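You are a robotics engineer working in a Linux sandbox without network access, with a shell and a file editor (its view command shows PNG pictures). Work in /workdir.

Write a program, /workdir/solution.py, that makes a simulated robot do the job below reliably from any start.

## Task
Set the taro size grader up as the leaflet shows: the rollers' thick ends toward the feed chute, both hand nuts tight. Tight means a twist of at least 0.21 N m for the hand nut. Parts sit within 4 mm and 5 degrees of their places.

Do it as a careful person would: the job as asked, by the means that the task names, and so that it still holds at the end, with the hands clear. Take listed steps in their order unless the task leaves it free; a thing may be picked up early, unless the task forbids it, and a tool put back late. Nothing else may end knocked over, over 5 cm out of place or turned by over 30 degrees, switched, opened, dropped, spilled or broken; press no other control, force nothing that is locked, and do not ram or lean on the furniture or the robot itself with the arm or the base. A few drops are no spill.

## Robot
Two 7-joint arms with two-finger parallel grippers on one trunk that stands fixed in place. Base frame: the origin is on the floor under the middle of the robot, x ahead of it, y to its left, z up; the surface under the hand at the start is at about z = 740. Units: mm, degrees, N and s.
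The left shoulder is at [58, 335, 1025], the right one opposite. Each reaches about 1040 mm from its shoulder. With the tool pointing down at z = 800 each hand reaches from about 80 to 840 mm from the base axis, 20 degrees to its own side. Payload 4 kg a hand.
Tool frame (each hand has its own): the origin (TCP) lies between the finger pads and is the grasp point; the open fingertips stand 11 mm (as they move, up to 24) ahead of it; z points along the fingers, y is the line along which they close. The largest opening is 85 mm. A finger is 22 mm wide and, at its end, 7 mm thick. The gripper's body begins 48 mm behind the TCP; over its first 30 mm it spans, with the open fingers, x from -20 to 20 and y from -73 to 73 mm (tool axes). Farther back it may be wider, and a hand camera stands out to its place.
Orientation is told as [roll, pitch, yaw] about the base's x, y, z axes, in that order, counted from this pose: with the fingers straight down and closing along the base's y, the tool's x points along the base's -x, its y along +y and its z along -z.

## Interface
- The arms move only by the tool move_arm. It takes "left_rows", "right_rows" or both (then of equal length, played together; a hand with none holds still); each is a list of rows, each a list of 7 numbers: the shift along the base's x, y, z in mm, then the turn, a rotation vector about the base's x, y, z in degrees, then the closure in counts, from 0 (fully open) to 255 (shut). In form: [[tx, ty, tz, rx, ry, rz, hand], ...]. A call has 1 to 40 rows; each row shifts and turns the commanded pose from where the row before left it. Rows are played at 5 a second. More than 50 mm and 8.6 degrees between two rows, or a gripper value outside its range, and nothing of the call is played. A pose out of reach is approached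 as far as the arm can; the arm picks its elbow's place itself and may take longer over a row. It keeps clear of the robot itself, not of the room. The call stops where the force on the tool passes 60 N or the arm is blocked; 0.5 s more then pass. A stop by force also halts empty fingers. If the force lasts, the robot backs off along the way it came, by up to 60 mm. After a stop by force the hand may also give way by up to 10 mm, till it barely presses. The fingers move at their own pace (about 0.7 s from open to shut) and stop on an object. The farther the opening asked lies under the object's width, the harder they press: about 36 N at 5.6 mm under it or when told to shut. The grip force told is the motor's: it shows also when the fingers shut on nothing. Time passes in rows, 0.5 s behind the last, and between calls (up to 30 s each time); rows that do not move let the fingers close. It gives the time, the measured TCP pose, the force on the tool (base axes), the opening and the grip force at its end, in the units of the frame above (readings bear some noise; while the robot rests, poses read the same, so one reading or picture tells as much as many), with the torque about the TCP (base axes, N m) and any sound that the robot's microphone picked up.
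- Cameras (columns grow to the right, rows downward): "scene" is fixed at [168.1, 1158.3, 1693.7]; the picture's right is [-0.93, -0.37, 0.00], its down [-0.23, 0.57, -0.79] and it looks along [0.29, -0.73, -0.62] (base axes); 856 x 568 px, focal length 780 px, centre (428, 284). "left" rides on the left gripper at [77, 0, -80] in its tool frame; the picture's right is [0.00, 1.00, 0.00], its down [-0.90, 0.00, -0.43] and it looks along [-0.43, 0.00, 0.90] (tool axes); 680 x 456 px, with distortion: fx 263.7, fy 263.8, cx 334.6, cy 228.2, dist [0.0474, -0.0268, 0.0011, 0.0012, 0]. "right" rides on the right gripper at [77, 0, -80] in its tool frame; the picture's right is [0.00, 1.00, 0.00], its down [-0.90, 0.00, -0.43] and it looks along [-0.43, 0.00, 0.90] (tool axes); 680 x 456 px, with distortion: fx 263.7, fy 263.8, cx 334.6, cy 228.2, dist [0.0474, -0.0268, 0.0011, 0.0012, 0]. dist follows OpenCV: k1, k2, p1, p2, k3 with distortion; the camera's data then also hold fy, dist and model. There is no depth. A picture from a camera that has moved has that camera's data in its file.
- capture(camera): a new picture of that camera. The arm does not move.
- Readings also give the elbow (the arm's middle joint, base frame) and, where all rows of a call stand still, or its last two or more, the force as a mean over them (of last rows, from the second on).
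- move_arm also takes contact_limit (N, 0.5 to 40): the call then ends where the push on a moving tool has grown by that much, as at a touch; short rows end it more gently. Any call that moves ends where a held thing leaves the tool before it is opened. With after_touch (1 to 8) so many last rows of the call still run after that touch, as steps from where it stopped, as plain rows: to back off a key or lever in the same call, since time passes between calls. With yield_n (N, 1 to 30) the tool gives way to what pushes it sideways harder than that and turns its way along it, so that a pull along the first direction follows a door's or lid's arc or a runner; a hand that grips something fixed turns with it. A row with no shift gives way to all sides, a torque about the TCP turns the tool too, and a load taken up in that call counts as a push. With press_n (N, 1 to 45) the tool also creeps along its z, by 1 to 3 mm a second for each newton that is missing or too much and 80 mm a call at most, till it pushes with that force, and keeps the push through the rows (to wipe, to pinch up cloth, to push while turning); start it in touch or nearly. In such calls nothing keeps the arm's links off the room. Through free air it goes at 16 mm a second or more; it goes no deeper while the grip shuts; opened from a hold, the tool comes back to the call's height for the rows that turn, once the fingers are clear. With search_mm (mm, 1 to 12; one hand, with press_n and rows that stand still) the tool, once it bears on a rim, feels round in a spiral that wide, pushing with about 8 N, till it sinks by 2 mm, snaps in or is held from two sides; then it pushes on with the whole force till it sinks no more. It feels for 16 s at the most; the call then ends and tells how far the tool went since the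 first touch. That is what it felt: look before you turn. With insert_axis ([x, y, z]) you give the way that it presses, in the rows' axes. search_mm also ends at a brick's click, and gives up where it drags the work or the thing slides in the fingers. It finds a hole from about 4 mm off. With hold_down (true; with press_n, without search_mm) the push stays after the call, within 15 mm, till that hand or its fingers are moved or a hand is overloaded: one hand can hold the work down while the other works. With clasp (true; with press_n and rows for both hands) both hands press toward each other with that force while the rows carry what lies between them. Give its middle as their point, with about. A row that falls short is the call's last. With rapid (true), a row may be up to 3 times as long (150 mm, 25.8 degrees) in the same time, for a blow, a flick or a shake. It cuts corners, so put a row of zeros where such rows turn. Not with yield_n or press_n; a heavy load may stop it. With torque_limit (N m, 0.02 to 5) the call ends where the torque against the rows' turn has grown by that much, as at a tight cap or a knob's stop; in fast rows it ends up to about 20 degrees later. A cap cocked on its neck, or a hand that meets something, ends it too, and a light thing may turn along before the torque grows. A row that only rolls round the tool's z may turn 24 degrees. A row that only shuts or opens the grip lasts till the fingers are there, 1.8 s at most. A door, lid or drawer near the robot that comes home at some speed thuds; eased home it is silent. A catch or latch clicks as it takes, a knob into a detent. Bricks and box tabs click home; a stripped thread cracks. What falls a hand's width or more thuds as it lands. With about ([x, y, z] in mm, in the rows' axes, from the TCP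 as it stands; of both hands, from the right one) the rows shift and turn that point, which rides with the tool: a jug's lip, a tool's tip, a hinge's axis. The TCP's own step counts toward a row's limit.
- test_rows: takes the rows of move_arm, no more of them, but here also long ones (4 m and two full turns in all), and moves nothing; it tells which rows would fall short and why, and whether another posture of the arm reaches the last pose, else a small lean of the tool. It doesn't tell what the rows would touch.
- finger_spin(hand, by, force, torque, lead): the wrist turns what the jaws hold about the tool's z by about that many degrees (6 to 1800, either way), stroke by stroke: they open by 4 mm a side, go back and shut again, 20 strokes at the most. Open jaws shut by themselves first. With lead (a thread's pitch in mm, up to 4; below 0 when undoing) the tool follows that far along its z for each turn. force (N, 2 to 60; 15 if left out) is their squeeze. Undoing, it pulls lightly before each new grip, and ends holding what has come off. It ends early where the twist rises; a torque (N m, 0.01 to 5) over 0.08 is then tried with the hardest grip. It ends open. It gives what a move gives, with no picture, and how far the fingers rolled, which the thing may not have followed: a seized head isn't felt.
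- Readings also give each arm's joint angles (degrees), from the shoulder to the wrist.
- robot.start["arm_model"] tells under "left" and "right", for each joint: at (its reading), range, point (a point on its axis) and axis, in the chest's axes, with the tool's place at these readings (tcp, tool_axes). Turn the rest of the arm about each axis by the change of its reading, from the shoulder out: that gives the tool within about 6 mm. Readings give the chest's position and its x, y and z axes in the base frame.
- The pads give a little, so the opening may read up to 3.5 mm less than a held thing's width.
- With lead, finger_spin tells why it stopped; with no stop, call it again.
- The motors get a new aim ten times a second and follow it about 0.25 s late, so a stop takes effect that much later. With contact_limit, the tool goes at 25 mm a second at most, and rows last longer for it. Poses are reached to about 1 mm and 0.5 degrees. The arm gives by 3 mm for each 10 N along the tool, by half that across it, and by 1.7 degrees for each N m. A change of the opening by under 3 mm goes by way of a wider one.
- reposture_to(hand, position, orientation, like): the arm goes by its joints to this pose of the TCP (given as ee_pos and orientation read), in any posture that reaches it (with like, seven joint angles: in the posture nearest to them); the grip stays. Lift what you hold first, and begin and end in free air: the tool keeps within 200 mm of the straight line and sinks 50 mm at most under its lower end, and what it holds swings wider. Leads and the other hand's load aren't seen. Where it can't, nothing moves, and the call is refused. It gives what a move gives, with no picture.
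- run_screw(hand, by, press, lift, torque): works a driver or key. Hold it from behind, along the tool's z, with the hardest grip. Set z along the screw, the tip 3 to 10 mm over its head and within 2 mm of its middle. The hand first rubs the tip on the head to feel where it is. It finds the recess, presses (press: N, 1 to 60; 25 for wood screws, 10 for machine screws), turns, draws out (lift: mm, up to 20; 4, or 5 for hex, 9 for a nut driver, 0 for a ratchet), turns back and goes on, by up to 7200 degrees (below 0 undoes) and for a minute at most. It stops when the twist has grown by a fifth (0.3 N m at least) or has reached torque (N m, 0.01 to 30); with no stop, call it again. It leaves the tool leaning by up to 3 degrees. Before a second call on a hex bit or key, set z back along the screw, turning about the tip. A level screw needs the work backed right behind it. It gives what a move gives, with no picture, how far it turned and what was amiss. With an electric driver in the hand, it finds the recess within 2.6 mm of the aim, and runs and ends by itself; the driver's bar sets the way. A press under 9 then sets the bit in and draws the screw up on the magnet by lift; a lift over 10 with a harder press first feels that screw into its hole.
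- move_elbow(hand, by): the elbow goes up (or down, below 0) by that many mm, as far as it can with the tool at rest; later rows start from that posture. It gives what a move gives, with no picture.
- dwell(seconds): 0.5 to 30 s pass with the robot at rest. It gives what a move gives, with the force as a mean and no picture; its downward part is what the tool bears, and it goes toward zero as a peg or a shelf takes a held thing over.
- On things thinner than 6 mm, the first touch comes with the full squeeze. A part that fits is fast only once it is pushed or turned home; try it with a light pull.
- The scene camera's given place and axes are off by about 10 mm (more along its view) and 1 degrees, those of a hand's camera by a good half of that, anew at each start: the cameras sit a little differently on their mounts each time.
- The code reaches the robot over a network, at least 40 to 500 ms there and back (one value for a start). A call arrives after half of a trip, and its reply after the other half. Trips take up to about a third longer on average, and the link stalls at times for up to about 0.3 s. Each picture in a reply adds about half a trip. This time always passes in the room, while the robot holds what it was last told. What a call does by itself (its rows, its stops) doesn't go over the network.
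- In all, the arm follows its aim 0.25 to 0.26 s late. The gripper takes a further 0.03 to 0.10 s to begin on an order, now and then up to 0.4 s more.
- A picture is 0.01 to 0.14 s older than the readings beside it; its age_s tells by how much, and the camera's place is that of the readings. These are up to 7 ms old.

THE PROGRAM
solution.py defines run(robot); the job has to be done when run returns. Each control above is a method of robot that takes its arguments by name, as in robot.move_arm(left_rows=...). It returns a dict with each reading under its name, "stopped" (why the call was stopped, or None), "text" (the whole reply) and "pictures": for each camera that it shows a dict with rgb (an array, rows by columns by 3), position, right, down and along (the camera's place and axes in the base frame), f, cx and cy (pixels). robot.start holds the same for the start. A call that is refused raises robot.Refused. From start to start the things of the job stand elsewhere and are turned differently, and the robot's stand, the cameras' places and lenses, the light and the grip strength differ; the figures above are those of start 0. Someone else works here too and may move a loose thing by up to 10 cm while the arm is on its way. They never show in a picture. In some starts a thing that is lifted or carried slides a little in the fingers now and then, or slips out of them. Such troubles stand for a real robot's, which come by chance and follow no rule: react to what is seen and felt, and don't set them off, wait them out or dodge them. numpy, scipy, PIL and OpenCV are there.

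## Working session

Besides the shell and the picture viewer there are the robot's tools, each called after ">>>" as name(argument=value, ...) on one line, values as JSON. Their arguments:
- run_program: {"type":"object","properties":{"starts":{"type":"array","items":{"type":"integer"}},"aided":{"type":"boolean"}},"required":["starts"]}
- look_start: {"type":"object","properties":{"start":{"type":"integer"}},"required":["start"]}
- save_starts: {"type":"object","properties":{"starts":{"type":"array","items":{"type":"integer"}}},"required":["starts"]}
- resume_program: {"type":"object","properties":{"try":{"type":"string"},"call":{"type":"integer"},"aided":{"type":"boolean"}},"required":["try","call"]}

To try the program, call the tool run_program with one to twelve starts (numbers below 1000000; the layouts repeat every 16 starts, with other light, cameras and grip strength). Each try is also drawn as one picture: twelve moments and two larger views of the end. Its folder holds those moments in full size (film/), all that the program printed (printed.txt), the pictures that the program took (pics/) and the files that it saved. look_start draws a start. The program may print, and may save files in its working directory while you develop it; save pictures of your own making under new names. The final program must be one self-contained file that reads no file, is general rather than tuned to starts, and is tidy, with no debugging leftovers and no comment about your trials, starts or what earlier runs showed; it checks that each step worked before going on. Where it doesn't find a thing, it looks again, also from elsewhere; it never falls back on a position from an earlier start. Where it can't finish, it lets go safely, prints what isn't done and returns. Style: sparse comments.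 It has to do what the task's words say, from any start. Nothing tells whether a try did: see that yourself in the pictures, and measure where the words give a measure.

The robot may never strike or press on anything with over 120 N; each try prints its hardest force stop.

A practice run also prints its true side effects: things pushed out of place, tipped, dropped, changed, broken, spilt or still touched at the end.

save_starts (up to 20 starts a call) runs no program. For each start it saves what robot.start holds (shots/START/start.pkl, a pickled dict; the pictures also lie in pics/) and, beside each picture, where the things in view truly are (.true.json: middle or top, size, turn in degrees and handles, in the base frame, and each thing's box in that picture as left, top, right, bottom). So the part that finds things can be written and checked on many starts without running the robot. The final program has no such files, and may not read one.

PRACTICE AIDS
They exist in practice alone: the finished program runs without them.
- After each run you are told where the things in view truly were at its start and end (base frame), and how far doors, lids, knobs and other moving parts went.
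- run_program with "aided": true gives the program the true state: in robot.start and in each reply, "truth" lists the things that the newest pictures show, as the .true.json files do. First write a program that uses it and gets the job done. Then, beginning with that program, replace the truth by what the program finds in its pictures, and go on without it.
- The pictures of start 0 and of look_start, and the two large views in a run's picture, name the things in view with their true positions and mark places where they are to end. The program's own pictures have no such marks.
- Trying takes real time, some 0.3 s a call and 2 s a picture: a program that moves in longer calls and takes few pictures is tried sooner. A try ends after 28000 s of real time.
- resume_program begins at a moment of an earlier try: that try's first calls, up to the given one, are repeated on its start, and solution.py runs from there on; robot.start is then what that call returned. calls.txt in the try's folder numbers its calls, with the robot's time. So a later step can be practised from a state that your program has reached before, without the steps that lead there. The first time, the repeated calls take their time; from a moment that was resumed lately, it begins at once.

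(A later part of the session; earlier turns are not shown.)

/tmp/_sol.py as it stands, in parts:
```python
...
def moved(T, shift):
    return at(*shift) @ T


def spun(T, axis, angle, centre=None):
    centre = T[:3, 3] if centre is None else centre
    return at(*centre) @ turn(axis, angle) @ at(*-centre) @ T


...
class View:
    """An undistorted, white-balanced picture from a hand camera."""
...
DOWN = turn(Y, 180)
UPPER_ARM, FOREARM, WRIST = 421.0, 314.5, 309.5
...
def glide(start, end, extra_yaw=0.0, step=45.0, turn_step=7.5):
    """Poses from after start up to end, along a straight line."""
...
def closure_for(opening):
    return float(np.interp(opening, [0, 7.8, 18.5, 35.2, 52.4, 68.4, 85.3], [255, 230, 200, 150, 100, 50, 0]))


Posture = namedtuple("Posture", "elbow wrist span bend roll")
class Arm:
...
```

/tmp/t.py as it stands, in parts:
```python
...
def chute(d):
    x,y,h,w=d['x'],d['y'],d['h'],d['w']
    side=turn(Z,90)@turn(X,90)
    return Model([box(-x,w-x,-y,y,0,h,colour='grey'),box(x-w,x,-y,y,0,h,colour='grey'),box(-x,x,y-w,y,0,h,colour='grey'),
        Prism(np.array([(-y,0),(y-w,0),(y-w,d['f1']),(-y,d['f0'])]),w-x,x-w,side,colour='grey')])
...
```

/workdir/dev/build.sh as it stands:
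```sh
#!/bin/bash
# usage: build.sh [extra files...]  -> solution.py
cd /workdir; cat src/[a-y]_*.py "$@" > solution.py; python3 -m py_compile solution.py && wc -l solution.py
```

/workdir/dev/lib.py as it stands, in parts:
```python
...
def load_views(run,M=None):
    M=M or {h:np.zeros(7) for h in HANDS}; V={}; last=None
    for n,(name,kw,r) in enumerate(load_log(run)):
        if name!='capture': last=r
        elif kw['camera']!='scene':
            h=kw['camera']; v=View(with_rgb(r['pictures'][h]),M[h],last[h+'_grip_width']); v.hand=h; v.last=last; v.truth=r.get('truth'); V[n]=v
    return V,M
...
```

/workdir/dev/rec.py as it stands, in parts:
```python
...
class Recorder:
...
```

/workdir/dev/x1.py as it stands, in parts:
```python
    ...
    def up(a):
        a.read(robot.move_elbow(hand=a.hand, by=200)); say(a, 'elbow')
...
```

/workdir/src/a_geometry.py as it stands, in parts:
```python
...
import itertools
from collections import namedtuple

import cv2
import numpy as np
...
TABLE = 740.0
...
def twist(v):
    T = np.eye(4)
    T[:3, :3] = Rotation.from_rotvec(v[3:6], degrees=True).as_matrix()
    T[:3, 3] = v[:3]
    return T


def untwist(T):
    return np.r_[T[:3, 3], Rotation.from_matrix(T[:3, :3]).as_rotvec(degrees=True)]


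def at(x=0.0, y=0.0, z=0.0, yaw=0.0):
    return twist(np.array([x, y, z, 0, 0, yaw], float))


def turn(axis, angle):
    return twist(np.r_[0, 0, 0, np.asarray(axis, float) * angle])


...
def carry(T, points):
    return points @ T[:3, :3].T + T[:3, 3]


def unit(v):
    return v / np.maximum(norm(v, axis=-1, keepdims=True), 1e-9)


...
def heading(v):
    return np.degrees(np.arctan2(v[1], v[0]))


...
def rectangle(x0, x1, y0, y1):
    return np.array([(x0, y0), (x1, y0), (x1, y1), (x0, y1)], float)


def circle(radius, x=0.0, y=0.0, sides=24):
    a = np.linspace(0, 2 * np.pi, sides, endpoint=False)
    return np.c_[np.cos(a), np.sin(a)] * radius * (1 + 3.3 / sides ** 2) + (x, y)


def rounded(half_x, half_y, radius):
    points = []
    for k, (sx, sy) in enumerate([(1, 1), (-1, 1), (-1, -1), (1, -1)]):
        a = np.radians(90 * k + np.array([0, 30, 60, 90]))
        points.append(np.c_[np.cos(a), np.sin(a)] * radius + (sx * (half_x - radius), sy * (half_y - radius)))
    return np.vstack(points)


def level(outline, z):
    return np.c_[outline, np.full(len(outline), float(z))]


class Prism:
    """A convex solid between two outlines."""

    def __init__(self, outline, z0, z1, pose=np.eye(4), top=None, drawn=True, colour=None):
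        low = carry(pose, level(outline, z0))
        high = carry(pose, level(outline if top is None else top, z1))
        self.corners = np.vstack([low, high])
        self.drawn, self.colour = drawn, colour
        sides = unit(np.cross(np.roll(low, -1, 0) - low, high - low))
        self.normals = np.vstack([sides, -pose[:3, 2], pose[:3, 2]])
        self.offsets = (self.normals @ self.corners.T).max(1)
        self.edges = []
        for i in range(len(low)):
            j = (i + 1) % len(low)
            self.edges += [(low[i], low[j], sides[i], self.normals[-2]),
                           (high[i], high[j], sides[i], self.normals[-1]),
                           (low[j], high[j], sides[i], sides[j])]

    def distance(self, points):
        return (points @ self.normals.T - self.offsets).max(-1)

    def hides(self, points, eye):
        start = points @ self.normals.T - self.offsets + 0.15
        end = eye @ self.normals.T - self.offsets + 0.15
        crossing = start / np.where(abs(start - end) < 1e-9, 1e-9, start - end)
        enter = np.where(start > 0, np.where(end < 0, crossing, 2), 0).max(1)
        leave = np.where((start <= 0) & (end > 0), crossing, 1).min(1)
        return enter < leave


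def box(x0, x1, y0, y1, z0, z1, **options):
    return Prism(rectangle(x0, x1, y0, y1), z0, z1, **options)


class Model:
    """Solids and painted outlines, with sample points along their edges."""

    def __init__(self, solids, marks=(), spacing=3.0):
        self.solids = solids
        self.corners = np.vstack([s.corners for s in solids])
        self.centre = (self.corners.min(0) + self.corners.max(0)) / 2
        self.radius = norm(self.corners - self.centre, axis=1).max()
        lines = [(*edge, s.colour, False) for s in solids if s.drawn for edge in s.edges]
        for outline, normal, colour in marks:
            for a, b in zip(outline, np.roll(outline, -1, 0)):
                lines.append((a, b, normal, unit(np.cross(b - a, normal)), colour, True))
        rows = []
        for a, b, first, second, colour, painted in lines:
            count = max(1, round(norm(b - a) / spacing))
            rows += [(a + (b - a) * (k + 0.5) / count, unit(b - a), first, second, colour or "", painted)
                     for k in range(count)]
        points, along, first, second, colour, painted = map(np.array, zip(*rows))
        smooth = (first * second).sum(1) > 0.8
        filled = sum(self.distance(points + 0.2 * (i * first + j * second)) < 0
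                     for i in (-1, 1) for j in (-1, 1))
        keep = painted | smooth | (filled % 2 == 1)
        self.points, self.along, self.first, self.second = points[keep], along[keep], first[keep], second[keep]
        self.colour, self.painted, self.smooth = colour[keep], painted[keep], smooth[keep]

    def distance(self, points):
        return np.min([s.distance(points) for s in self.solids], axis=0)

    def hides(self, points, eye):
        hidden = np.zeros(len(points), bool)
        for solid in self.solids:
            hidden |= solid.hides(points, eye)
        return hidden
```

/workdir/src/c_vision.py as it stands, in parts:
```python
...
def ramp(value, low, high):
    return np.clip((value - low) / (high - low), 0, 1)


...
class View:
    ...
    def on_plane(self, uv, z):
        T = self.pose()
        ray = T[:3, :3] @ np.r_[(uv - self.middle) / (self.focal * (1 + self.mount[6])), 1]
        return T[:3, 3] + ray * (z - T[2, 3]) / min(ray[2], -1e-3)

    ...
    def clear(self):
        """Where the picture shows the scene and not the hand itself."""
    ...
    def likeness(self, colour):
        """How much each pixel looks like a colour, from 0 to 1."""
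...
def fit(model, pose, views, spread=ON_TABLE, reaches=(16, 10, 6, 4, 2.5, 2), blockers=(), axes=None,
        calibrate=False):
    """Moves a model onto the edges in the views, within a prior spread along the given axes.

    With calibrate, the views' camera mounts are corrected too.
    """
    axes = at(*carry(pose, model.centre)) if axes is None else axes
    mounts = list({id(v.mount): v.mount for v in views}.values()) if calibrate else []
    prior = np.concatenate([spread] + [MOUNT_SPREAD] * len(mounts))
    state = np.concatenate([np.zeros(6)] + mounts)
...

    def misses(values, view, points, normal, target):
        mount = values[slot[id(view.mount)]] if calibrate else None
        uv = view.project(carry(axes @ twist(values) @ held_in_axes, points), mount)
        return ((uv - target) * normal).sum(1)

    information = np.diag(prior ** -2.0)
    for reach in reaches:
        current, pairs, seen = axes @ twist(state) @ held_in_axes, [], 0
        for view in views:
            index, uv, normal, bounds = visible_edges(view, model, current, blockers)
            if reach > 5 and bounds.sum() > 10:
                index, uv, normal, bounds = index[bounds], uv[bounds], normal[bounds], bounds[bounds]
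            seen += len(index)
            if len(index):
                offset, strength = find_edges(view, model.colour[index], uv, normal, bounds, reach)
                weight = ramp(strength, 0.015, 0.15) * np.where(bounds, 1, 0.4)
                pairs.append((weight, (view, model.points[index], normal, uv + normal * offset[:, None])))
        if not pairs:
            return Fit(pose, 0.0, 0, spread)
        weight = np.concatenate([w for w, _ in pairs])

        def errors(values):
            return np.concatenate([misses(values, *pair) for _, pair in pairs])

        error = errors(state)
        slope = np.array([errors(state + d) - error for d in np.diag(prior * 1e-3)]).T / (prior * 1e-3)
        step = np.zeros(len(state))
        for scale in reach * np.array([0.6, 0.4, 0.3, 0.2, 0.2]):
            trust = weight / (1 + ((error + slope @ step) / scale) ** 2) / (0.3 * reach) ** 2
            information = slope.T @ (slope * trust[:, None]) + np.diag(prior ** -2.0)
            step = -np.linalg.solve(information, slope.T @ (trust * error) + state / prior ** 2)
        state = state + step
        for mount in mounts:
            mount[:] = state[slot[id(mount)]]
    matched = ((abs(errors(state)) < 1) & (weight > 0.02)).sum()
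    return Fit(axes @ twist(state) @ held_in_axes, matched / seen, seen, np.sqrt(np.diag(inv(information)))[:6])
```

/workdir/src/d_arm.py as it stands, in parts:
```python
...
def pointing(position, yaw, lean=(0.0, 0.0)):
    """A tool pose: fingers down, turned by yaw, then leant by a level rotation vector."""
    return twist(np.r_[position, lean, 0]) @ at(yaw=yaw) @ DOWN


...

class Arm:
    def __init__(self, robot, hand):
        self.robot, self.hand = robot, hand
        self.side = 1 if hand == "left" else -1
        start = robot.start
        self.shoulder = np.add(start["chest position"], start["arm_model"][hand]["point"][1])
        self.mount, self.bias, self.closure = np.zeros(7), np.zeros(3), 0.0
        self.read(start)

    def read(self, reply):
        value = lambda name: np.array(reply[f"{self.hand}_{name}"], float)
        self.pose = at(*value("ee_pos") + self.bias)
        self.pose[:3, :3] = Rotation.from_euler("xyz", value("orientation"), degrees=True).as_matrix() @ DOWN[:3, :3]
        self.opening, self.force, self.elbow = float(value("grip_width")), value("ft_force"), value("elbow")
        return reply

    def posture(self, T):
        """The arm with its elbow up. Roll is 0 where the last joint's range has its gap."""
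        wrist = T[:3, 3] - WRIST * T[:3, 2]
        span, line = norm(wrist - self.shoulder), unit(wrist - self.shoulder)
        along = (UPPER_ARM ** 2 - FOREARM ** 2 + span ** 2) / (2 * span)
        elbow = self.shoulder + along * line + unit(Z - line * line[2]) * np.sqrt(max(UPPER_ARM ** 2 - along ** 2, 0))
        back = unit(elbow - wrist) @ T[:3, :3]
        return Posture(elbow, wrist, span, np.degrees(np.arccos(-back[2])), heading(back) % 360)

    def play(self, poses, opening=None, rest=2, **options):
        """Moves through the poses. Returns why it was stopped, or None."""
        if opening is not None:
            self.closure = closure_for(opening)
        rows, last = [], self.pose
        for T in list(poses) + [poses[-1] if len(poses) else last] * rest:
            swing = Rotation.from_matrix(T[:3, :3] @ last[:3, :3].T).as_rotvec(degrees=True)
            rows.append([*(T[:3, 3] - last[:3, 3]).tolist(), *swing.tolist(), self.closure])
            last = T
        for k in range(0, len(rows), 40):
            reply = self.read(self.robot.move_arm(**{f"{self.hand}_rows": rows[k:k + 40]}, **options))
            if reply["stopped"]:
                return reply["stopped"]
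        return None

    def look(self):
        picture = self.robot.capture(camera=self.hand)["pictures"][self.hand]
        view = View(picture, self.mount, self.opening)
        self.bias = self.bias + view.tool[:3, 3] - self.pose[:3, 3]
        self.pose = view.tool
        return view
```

View /tmp/a.png

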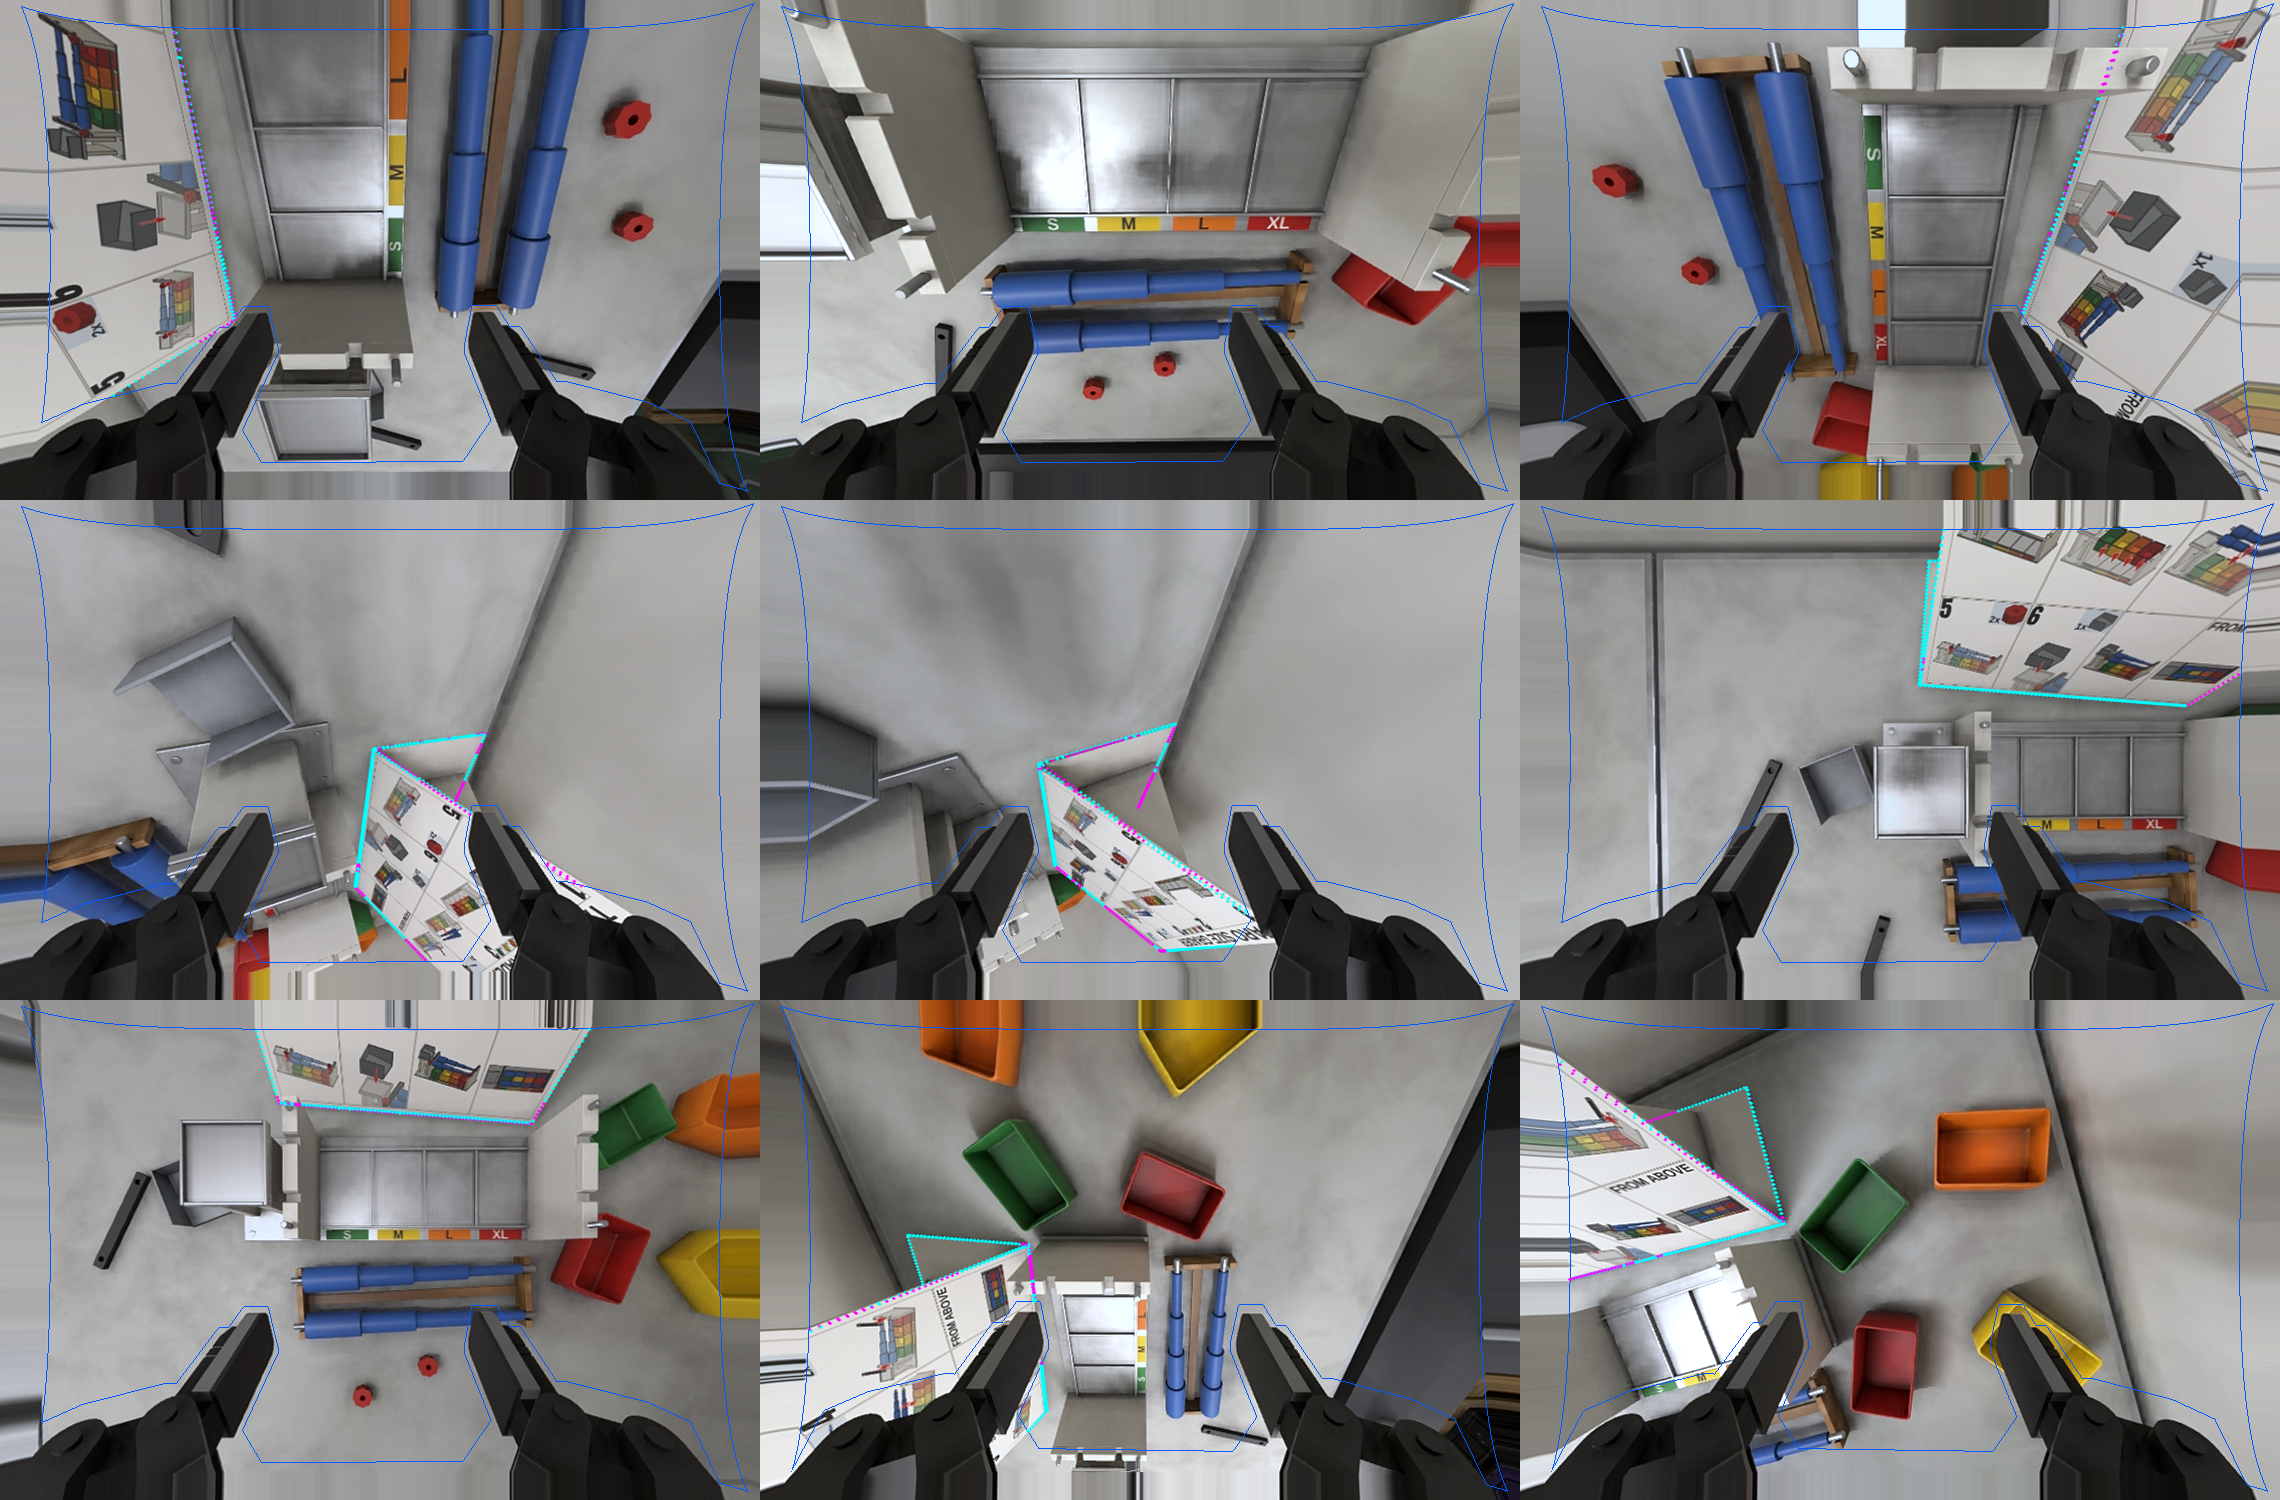

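```bash
cd /workdir; python3 - <<'E'
import re
s=open('src/a_geometry.py').read()
i=s.index('class Model:')
s=s[:i]+'''class Model:
    """Solids and painted outlines, with sample points along their edges.

    A hollow thing is given the shell that the fingers can meet.
    """

    def __init__(self, solids, marks=(), spacing=3.0, shell=None):
        self.solids, self.shell = solids, shell or solids
        self.corners = np.vstack([s.corners for s in solids])
        self.low, self.high = self.corners.min(0), self.corners.max(0)
        self.centre = (self.low + self.high) / 2
        self.radius = norm(self.corners - self.centre, axis=1).max()
        self.frame = np.vstack([along_line(a, b, 5) for s in self.shell for a, b, *_ in s.edges])
        lines = [(*edge, s.colour, False) for s in solids if s.drawn for edge in s.edges]
        for outline, normal, colour in marks:
            for a, b in zip(outline, np.roll(outline, -1, 0)):
                lines.append((a, b, normal, unit(np.cross(b - a, normal)), colour, True))
        rows = [(point, unit(b - a), first, second, colour or "", painted)
                for a, b, first, second, colour, painted in lines for point in along_line(a, b, spacing)]
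        if rows:
            points, along, first, second, colour, painted = map(np.array, zip(*rows))
            smooth = (first * second).sum(1) > 0.8
            filled = sum(np.min([s.distance(points + 0.2 * (i * first + j * second)) for s in solids], axis=0) < 0
                         for i in (-1, 1) for j in (-1, 1))
            keep = painted | smooth | (filled % 2 == 1)
            self.points, self.along, self.first, self.second = (a[keep] for a in (points, along, first, second))
            self.colour, self.painted, self.smooth = colour[keep], painted[keep], smooth[keep]

    def clearance(self, points, enough):
        near = points[((points > self.low - enough) & (points < self.high + enough)).all(1)]
        if not len(near):
            return enough
        return min(enough, *(s.distance(near).min() for s in self.shell))

    def hides(self, points, eye):
        hidden = np.zeros(len(points), bool)
        for solid in self.solids:
            hidden |= solid.hides(points, eye)
        return hidden


def gap(model, pose, others, enough=25.0):
    """The least distance from a model to others, given as (model, pose); at most enough."""
    for other, other_pose in others:
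        relative = inv(other_pose) @ pose
        corners = carry(relative, model.corners)
        if (corners.min(0) < other.high + enough).all() and (corners.max(0) > other.low - enough).all():
            enough = other.clearance(carry(relative, model.frame), max(enough, 0))
            enough = min(enough, model.clearance(carry(inv(relative), other.frame), max(enough, 0)))
            if enough < 0:
                break
    return enough
'''
s=s.replace('''class Prism:''','''def along_line(a, b, spacing):
    count = min(max(1, round(norm(b - a) / spacing)), 100)
    return a + np.outer((np.arange(count) + 0.5) / count, b - a)


class Prism:''')
s=s.replace("from collections import namedtuple\n","from collections import namedtuple\nfrom functools import lru_cache\n")
open('src/a_geometry.py','w').write(s)
E
cat > src/b_models.py <<'E'


# ---------------------------------------------------------------- the grader, its parts and the hand

GRADES = ("red", "orange", "yellow", "green")
BAY_PITCH, BAY_FLOOR, LABEL_ROW = 85.0, 5.0, -75.5
PLATE_MIDDLE, PLATE_TOP = 179.0, 125.3
SLOT, SLOT_DEPTH, STUD, STUD_LENGTH = 35.0, 12.0, 70.0, 21.0
TRAY_MIDDLE, TRAY_FLOOR = 248.3, 137.0
SIDEWAYS = turn(Z, 90) @ turn(X, 90)


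def bay(grade):
    return (GRADES.index(grade) - 1.5) * BAY_PITCH


def tray_walls(half_x, half_y, wall, z0, z1, **options):
    return [box(-half_x, wall - half_x, -half_y, half_y, z0, z1, **options),
            box(half_x - wall, half_x, -half_y, half_y, z0, z1, **options),
            box(-half_x, half_x, half_y - wall, half_y, z0, z1, **options),
            box(-half_x, half_x, -half_y, wall - half_y, z0, z1, **options)]


def grader_model():
    """Origin on the table amid the bays; x away from the labels, y toward the chute."""
    floor, top, notch = BAY_FLOOR, PLATE_TOP, PLATE_TOP - SLOT_DEPTH
    solids = [box(-85, 85, -188, 295.3, 0, floor)]
    for side in (-1, 1):
        plate = at(y=side * PLATE_MIDDLE)
        solids += [box(-85, 85, -9, 9, floor, notch, pose=plate),
                   box(-85, -40.8, -9, 9, notch, top, pose=plate),
                   box(-29.2, 29.2, -9, 9, notch, top, pose=plate),
                   box(40.8, 85, -9, 9, notch, top, pose=plate),
                   Prism(circle(3.8, -STUD, sides=12), top, top + STUD_LENGTH, plate),
                   Prism(circle(3.8, STUD, sides=12), top, top + 11, plate),
                   box(-1.4, 1.4, -170, 170, floor, floor + 6.5, pose=at(x=side * 63.3), drawn=False)]
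    solids += [box(-62, 62, y - 1.5, y + 1.5, floor, floor + 4.5, drawn=False) for y in (-BAY_PITCH, 0, BAY_PITCH)]
    tray = at(0, TRAY_MIDDLE, TRAY_FLOOR)
    solids += [box(-47.5, 47.5, -48.4, 48.4, -6, 0, pose=tray), *tray_walls(47.5, 48.4, 2.75, 0, 6.6, pose=tray)]
    solids += [box(-45, 45, y, y + 13, floor, TRAY_FLOOR - 6, drawn=False) for y in (205, 259)]
    labels = [(level(rectangle(-8.5, 8.5, -35, 35) + (LABEL_ROW, bay(g)), floor + 0.3), Z, g) for g in GRADES]
    return Model(solids, labels, spacing=4)


def cup_model(colour):
    body = Prism(rounded(58, 38.4, 5), 0, 56, top=rounded(58.5, 38.5, 5.7), colour=colour)
    shell = [box(-58.5, 58.5, -38.5, 38.5, 0, 3), *tray_walls(58.5, 38.5, 2.5, 0, 56)]
    return Model([body], [(level(rounded(56.2, 36.2, 4), 56), Z, None)], shell=shell)


def roller_model():
    """Origin amid the axis; y toward the thick end."""
    lying = turn(X, -90)
    steps = [Prism(circle(8 + 4 * k), 83.7 * (k - 2), 83.7 * (k - 1), lying, colour="blue") for k in range(4)]
    shell = [Prism(circle(8 + 4 * k, sides=8), 83.7 * (k - 2), 83.7 * (k - 1), lying) for k in range(4)]
    shaft = Prism(circle(5, sides=12), -189.5, 189.5, lying)
    return Model(steps + [shaft], shell=shell + [shaft])


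def bar_model():
    holes = [(level(circle(4.9, x, sides=16), 10), Z, None) for x in (-STUD, STUD)]
    return Model([box(-85, 85, -9, 9, 0, 10, colour="black")], holes, spacing=2)


def nut_model():
    solids = [Prism(circle(15.2), 5, 19, colour="red"), Prism(circle(9, sides=12), 0, 5, drawn=False)]
    return Model(solids, [(level(circle(4.5, sides=16), 19), Z, None)], spacing=2)


def chute_model():
    """Open toward -y."""
    slope = np.array([(-43.2, 0), (40.2, 0), (40.2, 23.7), (-43.2, 9)])
    return Model(tray_walls(42.3, 43.2, 3, 0, 52, colour="grey")[:3]
                 + [Prism(slope, -39.3, 39.3, SIDEWAYS, colour="grey")])


CARD = at(z=3) @ turn(Y, 28)
GRADER = grader_model()
LEAFLET = Model([box(0, 3, -210, 210, 0, 294, pose=CARD), box(0, 192, -210, 210, 0, 2),
                 box(100, 104, -170, 170, 0, 185, drawn=False)], spacing=6)
ROLLER_REST = Model([box(-55, 55, y - 5, y + 5, 0, 33, drawn=False) for y in (-177, 177)]
                    + [box(-12, 12, -177, 177, 0, 9, drawn=False)])
WALL = Model([box(0, 500, -2000, 2000, 0, 1500, drawn=False)])


def fingertip(opening):
    return np.sqrt(57.0 ** 2 - (opening / 2 - 5) ** 2) - 33.0


def fingers(opening):
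    """The fingers and their linkage, in the tool's frame."""
    tip, pad = fingertip(opening), opening / 2
    solids = [box(-20, 20, -24, 24, -104, -49, drawn=False)]
    for side in (1, -1):
        pose = turn(Z, 90 - 90 * side)
        links = np.array([(pad, tip - 39), (0.2 * pad + 4, -90), (70, -75 - 0.6 * pad), (68 + 0.1 * pad, -66),
                          (pad + 33, tip - 49), (pad + 28, tip - 44), (pad + 13, tip - 39)], np.float32)
        solids += [box(-11, 11, pad, pad + 7, tip - 39, tip, pose=pose, drawn=False),
                   box(-8, 8, pad + 7, pad + 13, tip - 39, tip - 7, pose=pose, drawn=False),
                   Prism(cv2.convexHull(links)[:, 0], -16, 16, pose @ SIDEWAYS, drawn=False)]
    return solids


@lru_cache(None)
def hand_model(opening):
    return Model(fingers(opening) + [Prism(circle(39, sides=8), -260, -103, drawn=False),
                                     box(-55, -30, -18, 18, -123, -84, drawn=False),
                                     box(36, 100, -18, 18, -128, -78, drawn=False),
                                     box(35, 77, -47, 47, -170, -140, drawn=False)])
E
cat > src/c2_search.py <<'E'
E
rm src/c2_search.py
cat > src/d_search.py <<'E'


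# ---------------------------------------------------------------- finding things

CELL = 3.0
MAP_X, MAP_Y = np.meshgrid(np.arange(120, 1150, CELL), np.arange(-760, 760, CELL))


def on_map(z):
    return np.dstack([MAP_X, MAP_Y, np.full(MAP_X.shape, float(z))])


def find_grader(views):
    """Tries the frame on pairs of colour patches that lie as far apart as its labels do."""
    guesses = []
    for view in views:
        patches = []
        for grade in GRADES:
            mask = ((view.likeness(grade) > 0.5) * view.clear()).astype(np.uint8)
            mask = cv2.morphologyEx(mask, cv2.MORPH_CLOSE, np.ones((7, 7)))
            for outline in cv2.findContours(mask, cv2.RETR_EXTERNAL, cv2.CHAIN_APPROX_SIMPLE)[0]:
                flat = np.array([view.on_plane(uv, TABLE + BAY_FLOOR)[:2] for uv in outline[:, 0]], np.float32)
                middle, size, _ = cv2.minAreaRect(flat)
                if 50 < max(size) < 85 and 8 < min(size) < 26:
                    patches.append((bay(grade), np.array(middle)))
        for (y0, first), (y1, second) in itertools.combinations(patches, 2):
            if y1 > y0 and abs(norm(second - first) - (y1 - y0)) < 15:
                pose = at(*first, TABLE, heading(second - first) - 90) @ at(-LABEL_ROW, -y0)
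                guesses.append((y1 - y0, pose))
    guesses.sort(key=lambda guess: -guess[0])
    fits = [fit(GRADER, pose, views, reaches=(10, 6, 4, 4), tolerance=3) for _, pose in guesses[:2]]
    best = max(fits, key=lambda f: f.match, default=None)
    return best.pose if best and best.match > 0.45 else None
E
git mv 2>/dev/null; mv src/d_arm.py src/e_arm.py
python3 - <<'E'
s=open('/workdir/src/c_vision.py').read()
s=s.replace('''        calibrate=False):''','''        calibrate=False, tolerance=1.0):''').replace("(abs(errors(state)) < 1)","(abs(errors(state)) < tolerance)")
s=s.replace('''                weight = ramp(strength, 0.015, 0.15) * np.where(bounds, 1, 0.4)
''','''                weight = ramp(strength, 0.015, 0.15) * np.where(bounds, 1, 0.4)
                shares.append(np.full(len(index), min(1, 60 / len(index))))
''').replace("current, pairs, seen = axes @ twist(state) @ held_in_axes, [], 0","current, pairs, shares, seen = axes @ twist(state) @ held_in_axes, [], [], 0")
s=s.replace("trust = weight / (1 + ((error + slope @ step) / scale) ** 2) / (0.3 * reach) ** 2","trust = weight * np.concatenate(shares) / (1 + ((error + slope @ step) / scale) ** 2) / (0.3 * reach) ** 2")
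open('/workdir/src/c_vision.py','w').write(s)
E
cat > /tmp/t2.py <<'E'
import time; t=time.time()
exec(open('dev/lib.py').read()); print('load',time.time()-t)
V,M=load_views('runs/006_start0')
for ks in ([47],[45],[1],[2],[83],[86],[45,47]):
    t=time.time(); T=find_grader([V[k] for k in ks]); print(ks,None if T is None else untwist(T),time.time()-t)
t=time.time(); h=hand_model(30); print(len(h.frame),len(GRADER.frame),time.time()-t)
t=time.time()
for i in range(100): g=gap(h,pointing((636,-100,800),90),[(GRADER,T)])
print(g,time.time()-t)
E
python3 /tmp/t2.py
```

```text
load 1.2918145656585693
[47] [691.93  31.17 740.    -0.    -0.     0.09] 0.3930833339691162
[45] [691.7   29.38 740.    -0.     0.     0.31] 0.2777237892150879
[1] [697.84  18.84 740.    -0.     0.     0.27] 0.47196102142333984
[2] [699.42  26.84 740.     0.     0.    -0.37] 0.25105714797973633
[83] [693.48  23.9  740.    -0.    -0.    -0.21] 0.21976637840270996
[86] [692.51  26.47 740.    -0.     0.    -0.1 ] 0.3304471969604492
[45, 47] [691.82  29.69 740.    -0.    -0.     0.24] 0.6190662384033203
1252 3376 0.015033483505249023
-8.198437553739488 0.4948873519897461
```

```bash
cd /workdir; python3 - <<'E'
s=open('src/e_arm.py').read()
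i=s.index('class Arm:')
s=s[:i]+'''class Arm:
    def __init__(self, robot, hand):
        self.robot, self.hand = robot, hand
        self.side = 1 if hand == "left" else -1
        start = robot.start
        self.shoulder = np.add(start["chest position"], start["arm_model"][hand]["point"][1])
        self.mount, self.bias, self.closure = np.zeros(7), np.zeros(3), 0.0
        self.read(start)
        self.view(start)

    def read(self, reply, aim=None):
        """Takes in the readings. The aim is where the robot was last told to be, if it got there."""
        value = lambda name: np.array(reply[f"{self.hand}_{name}"], float)
        self.pose = at(*value("ee_pos") + self.bias)
        self.pose[:3, :3] = Rotation.from_euler("xyz", value("orientation"), degrees=True).as_matrix() @ DOWN[:3, :3]
        self.opening, self.force, self.elbow = float(value("grip_width")), value("ft_force"), value("elbow")
        self.roll = 180 - self.side * value("joint angles")[6]
        miss = untwist(inv(self.pose) @ (self.pose if aim is None else aim))
        self.aim = self.pose @ twist(0.75 * miss) if norm(miss) < 3 else self.pose
        return reply

    def view(self, reply):
        view = View(reply["pictures"][self.hand], self.mount, self.opening)
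        correction = view.tool[:3, 3] - self.pose[:3, 3]
        self.bias, self.pose, self.aim = self.bias + correction, view.tool, moved(self.aim, correction)
        return view

    def look(self):
        return self.view(self.robot.capture(camera=self.hand))

    def posture(self, T):
        """The arm with its elbow up. Roll is 0 where the last joint's range has its gap."""
        wrist = T[:3, 3] - WRIST * T[:3, 2]
        span, line = norm(wrist - self.shoulder), unit(wrist - self.shoulder)
        along = (UPPER_ARM ** 2 - FOREARM ** 2 + span ** 2) / (2 * span)
        elbow = self.shoulder + along * line + unit(Z - line * line[2]) * np.sqrt(max(UPPER_ARM ** 2 - along ** 2, 0))
        back = unit(elbow - wrist) @ T[:3, :3]
        return Posture(elbow, wrist, span, np.degrees(np.arccos(-back[2])), heading(back) % 360)

    def rolls(self, poses):
        return np.unwrap([self.roll] + [self.posture(T).roll for T in poses], period=360)[1:]

    def sweep(self, start, end):
        """A glide that turns the way the last joint allows."""
        return glide(start, end, -360 * (self.rolls(glide(start, end))[-1] // 360))

    def play(self, poses, opening=None, rest=2, **options):
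        """Moves through the poses. Returns why it was stopped, or None."""
        if opening is not None:
            self.closure = closure_for(opening)
        poses = [self.aim, *poses]
        poses += poses[-1:] * rest
        for k in range(0, len(poses) - 1, 40):
            stretch, rows = poses[k:k + 41], []
            for a, b in zip(stretch, stretch[1:]):
                swing = Rotation.from_matrix(b[:3, :3] @ a[:3, :3].T).as_rotvec(degrees=True)
                rows.append(np.r_[b[:3, 3] - a[:3, 3], swing, self.closure].round(3).tolist())
            reply = self.robot.move_arm(**{f"{self.hand}_rows": rows}, **options)
            self.read(reply, None if reply["stopped"] or "press_n" in options else stretch[-1])
            if reply["stopped"]:
                return reply["stopped"]
        return None

    def raise_elbow(self):
        for _ in range(3):
            if norm(self.elbow - self.posture(self.pose).elbow) > 55:
                self.read(self.robot.move_elbow(hand=self.hand, by=200), self.aim)

    def travel(self, poses, opening=None, most_turn=90):
        """Plays a long path in stretches, since the elbow swings aside as the hand turns."""
        while poses:
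            rolls = self.rolls(poses)
            count = max(2, (np.cumsum(abs(np.diff(rolls, prepend=rolls[0]))) <= most_turn).sum())
            count = len(poses) if len(poses) - count < 2 else count
            stretch, poses = poses[:count], poses[count:]
            stopped = self.play(stretch, opening, rest=0 if poses else 2)
            if stopped:
                return stopped
            self.raise_elbow()
        return None
'''
open('src/e_arm.py','w').write(s)
E
cat > dev/x2.py <<'E'

def run(robot):
    robot = Recorder(robot)
    arms = L, R = Arm(robot, 'left'), Arm(robot, 'right')
    def go(a, T):
        a.travel(a.sweep(a.aim, T), most_turn=45 if a is R else 100)
        p = a.posture(a.pose)
        print(robot.n, a.hand, 'err', untwist(inv(T) @ a.pose), 'elbow', a.elbow, 'off', a.elbow - p.elbow, np.array(p[2:]), a.roll)
    park = lambda a: go(a, pointing((330, a.side * 370, 1060), 180, (0, -15)))
    park(R); park(L)
    grader = None
    for a in arms:
        views = [a.look()]
        for x, y, z, lean in ((680, 330, 1060, 25), (540, 60, 1080, 25)):
            go(a, pointing((x, a.side * y, z), 180, (0, -lean))); views.append(a.look())
        if grader is None:
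            grader = find_grader(views[::-1][:2]); print('grader', untwist(grader))
        for v, yaw, lean in ((-40, -90, 12), (120, 180, 5), (200, 90, 8), (330, 180, 0)):
            T = grader @ pointing((-50, a.side * v, 225), 180 + a.side * (yaw - 180) if yaw > 0 else 180 + a.side * 90, (0, -lean))
            while a.posture(T).span > 705:
                T = spun(T, unit(np.cross(T[:3, 3] - a.shoulder, Z)), 2)
            go(a, T); views.append(a.look())
        go(a, pointing((380, a.side * 60, 1030), 180, (0, -10))); views.append(a.look())
        park(a)
    robot.capture(camera='scene')
E
dev/build.sh dev/rec.py dev/x2.py
```

```text
704 solution.py
```

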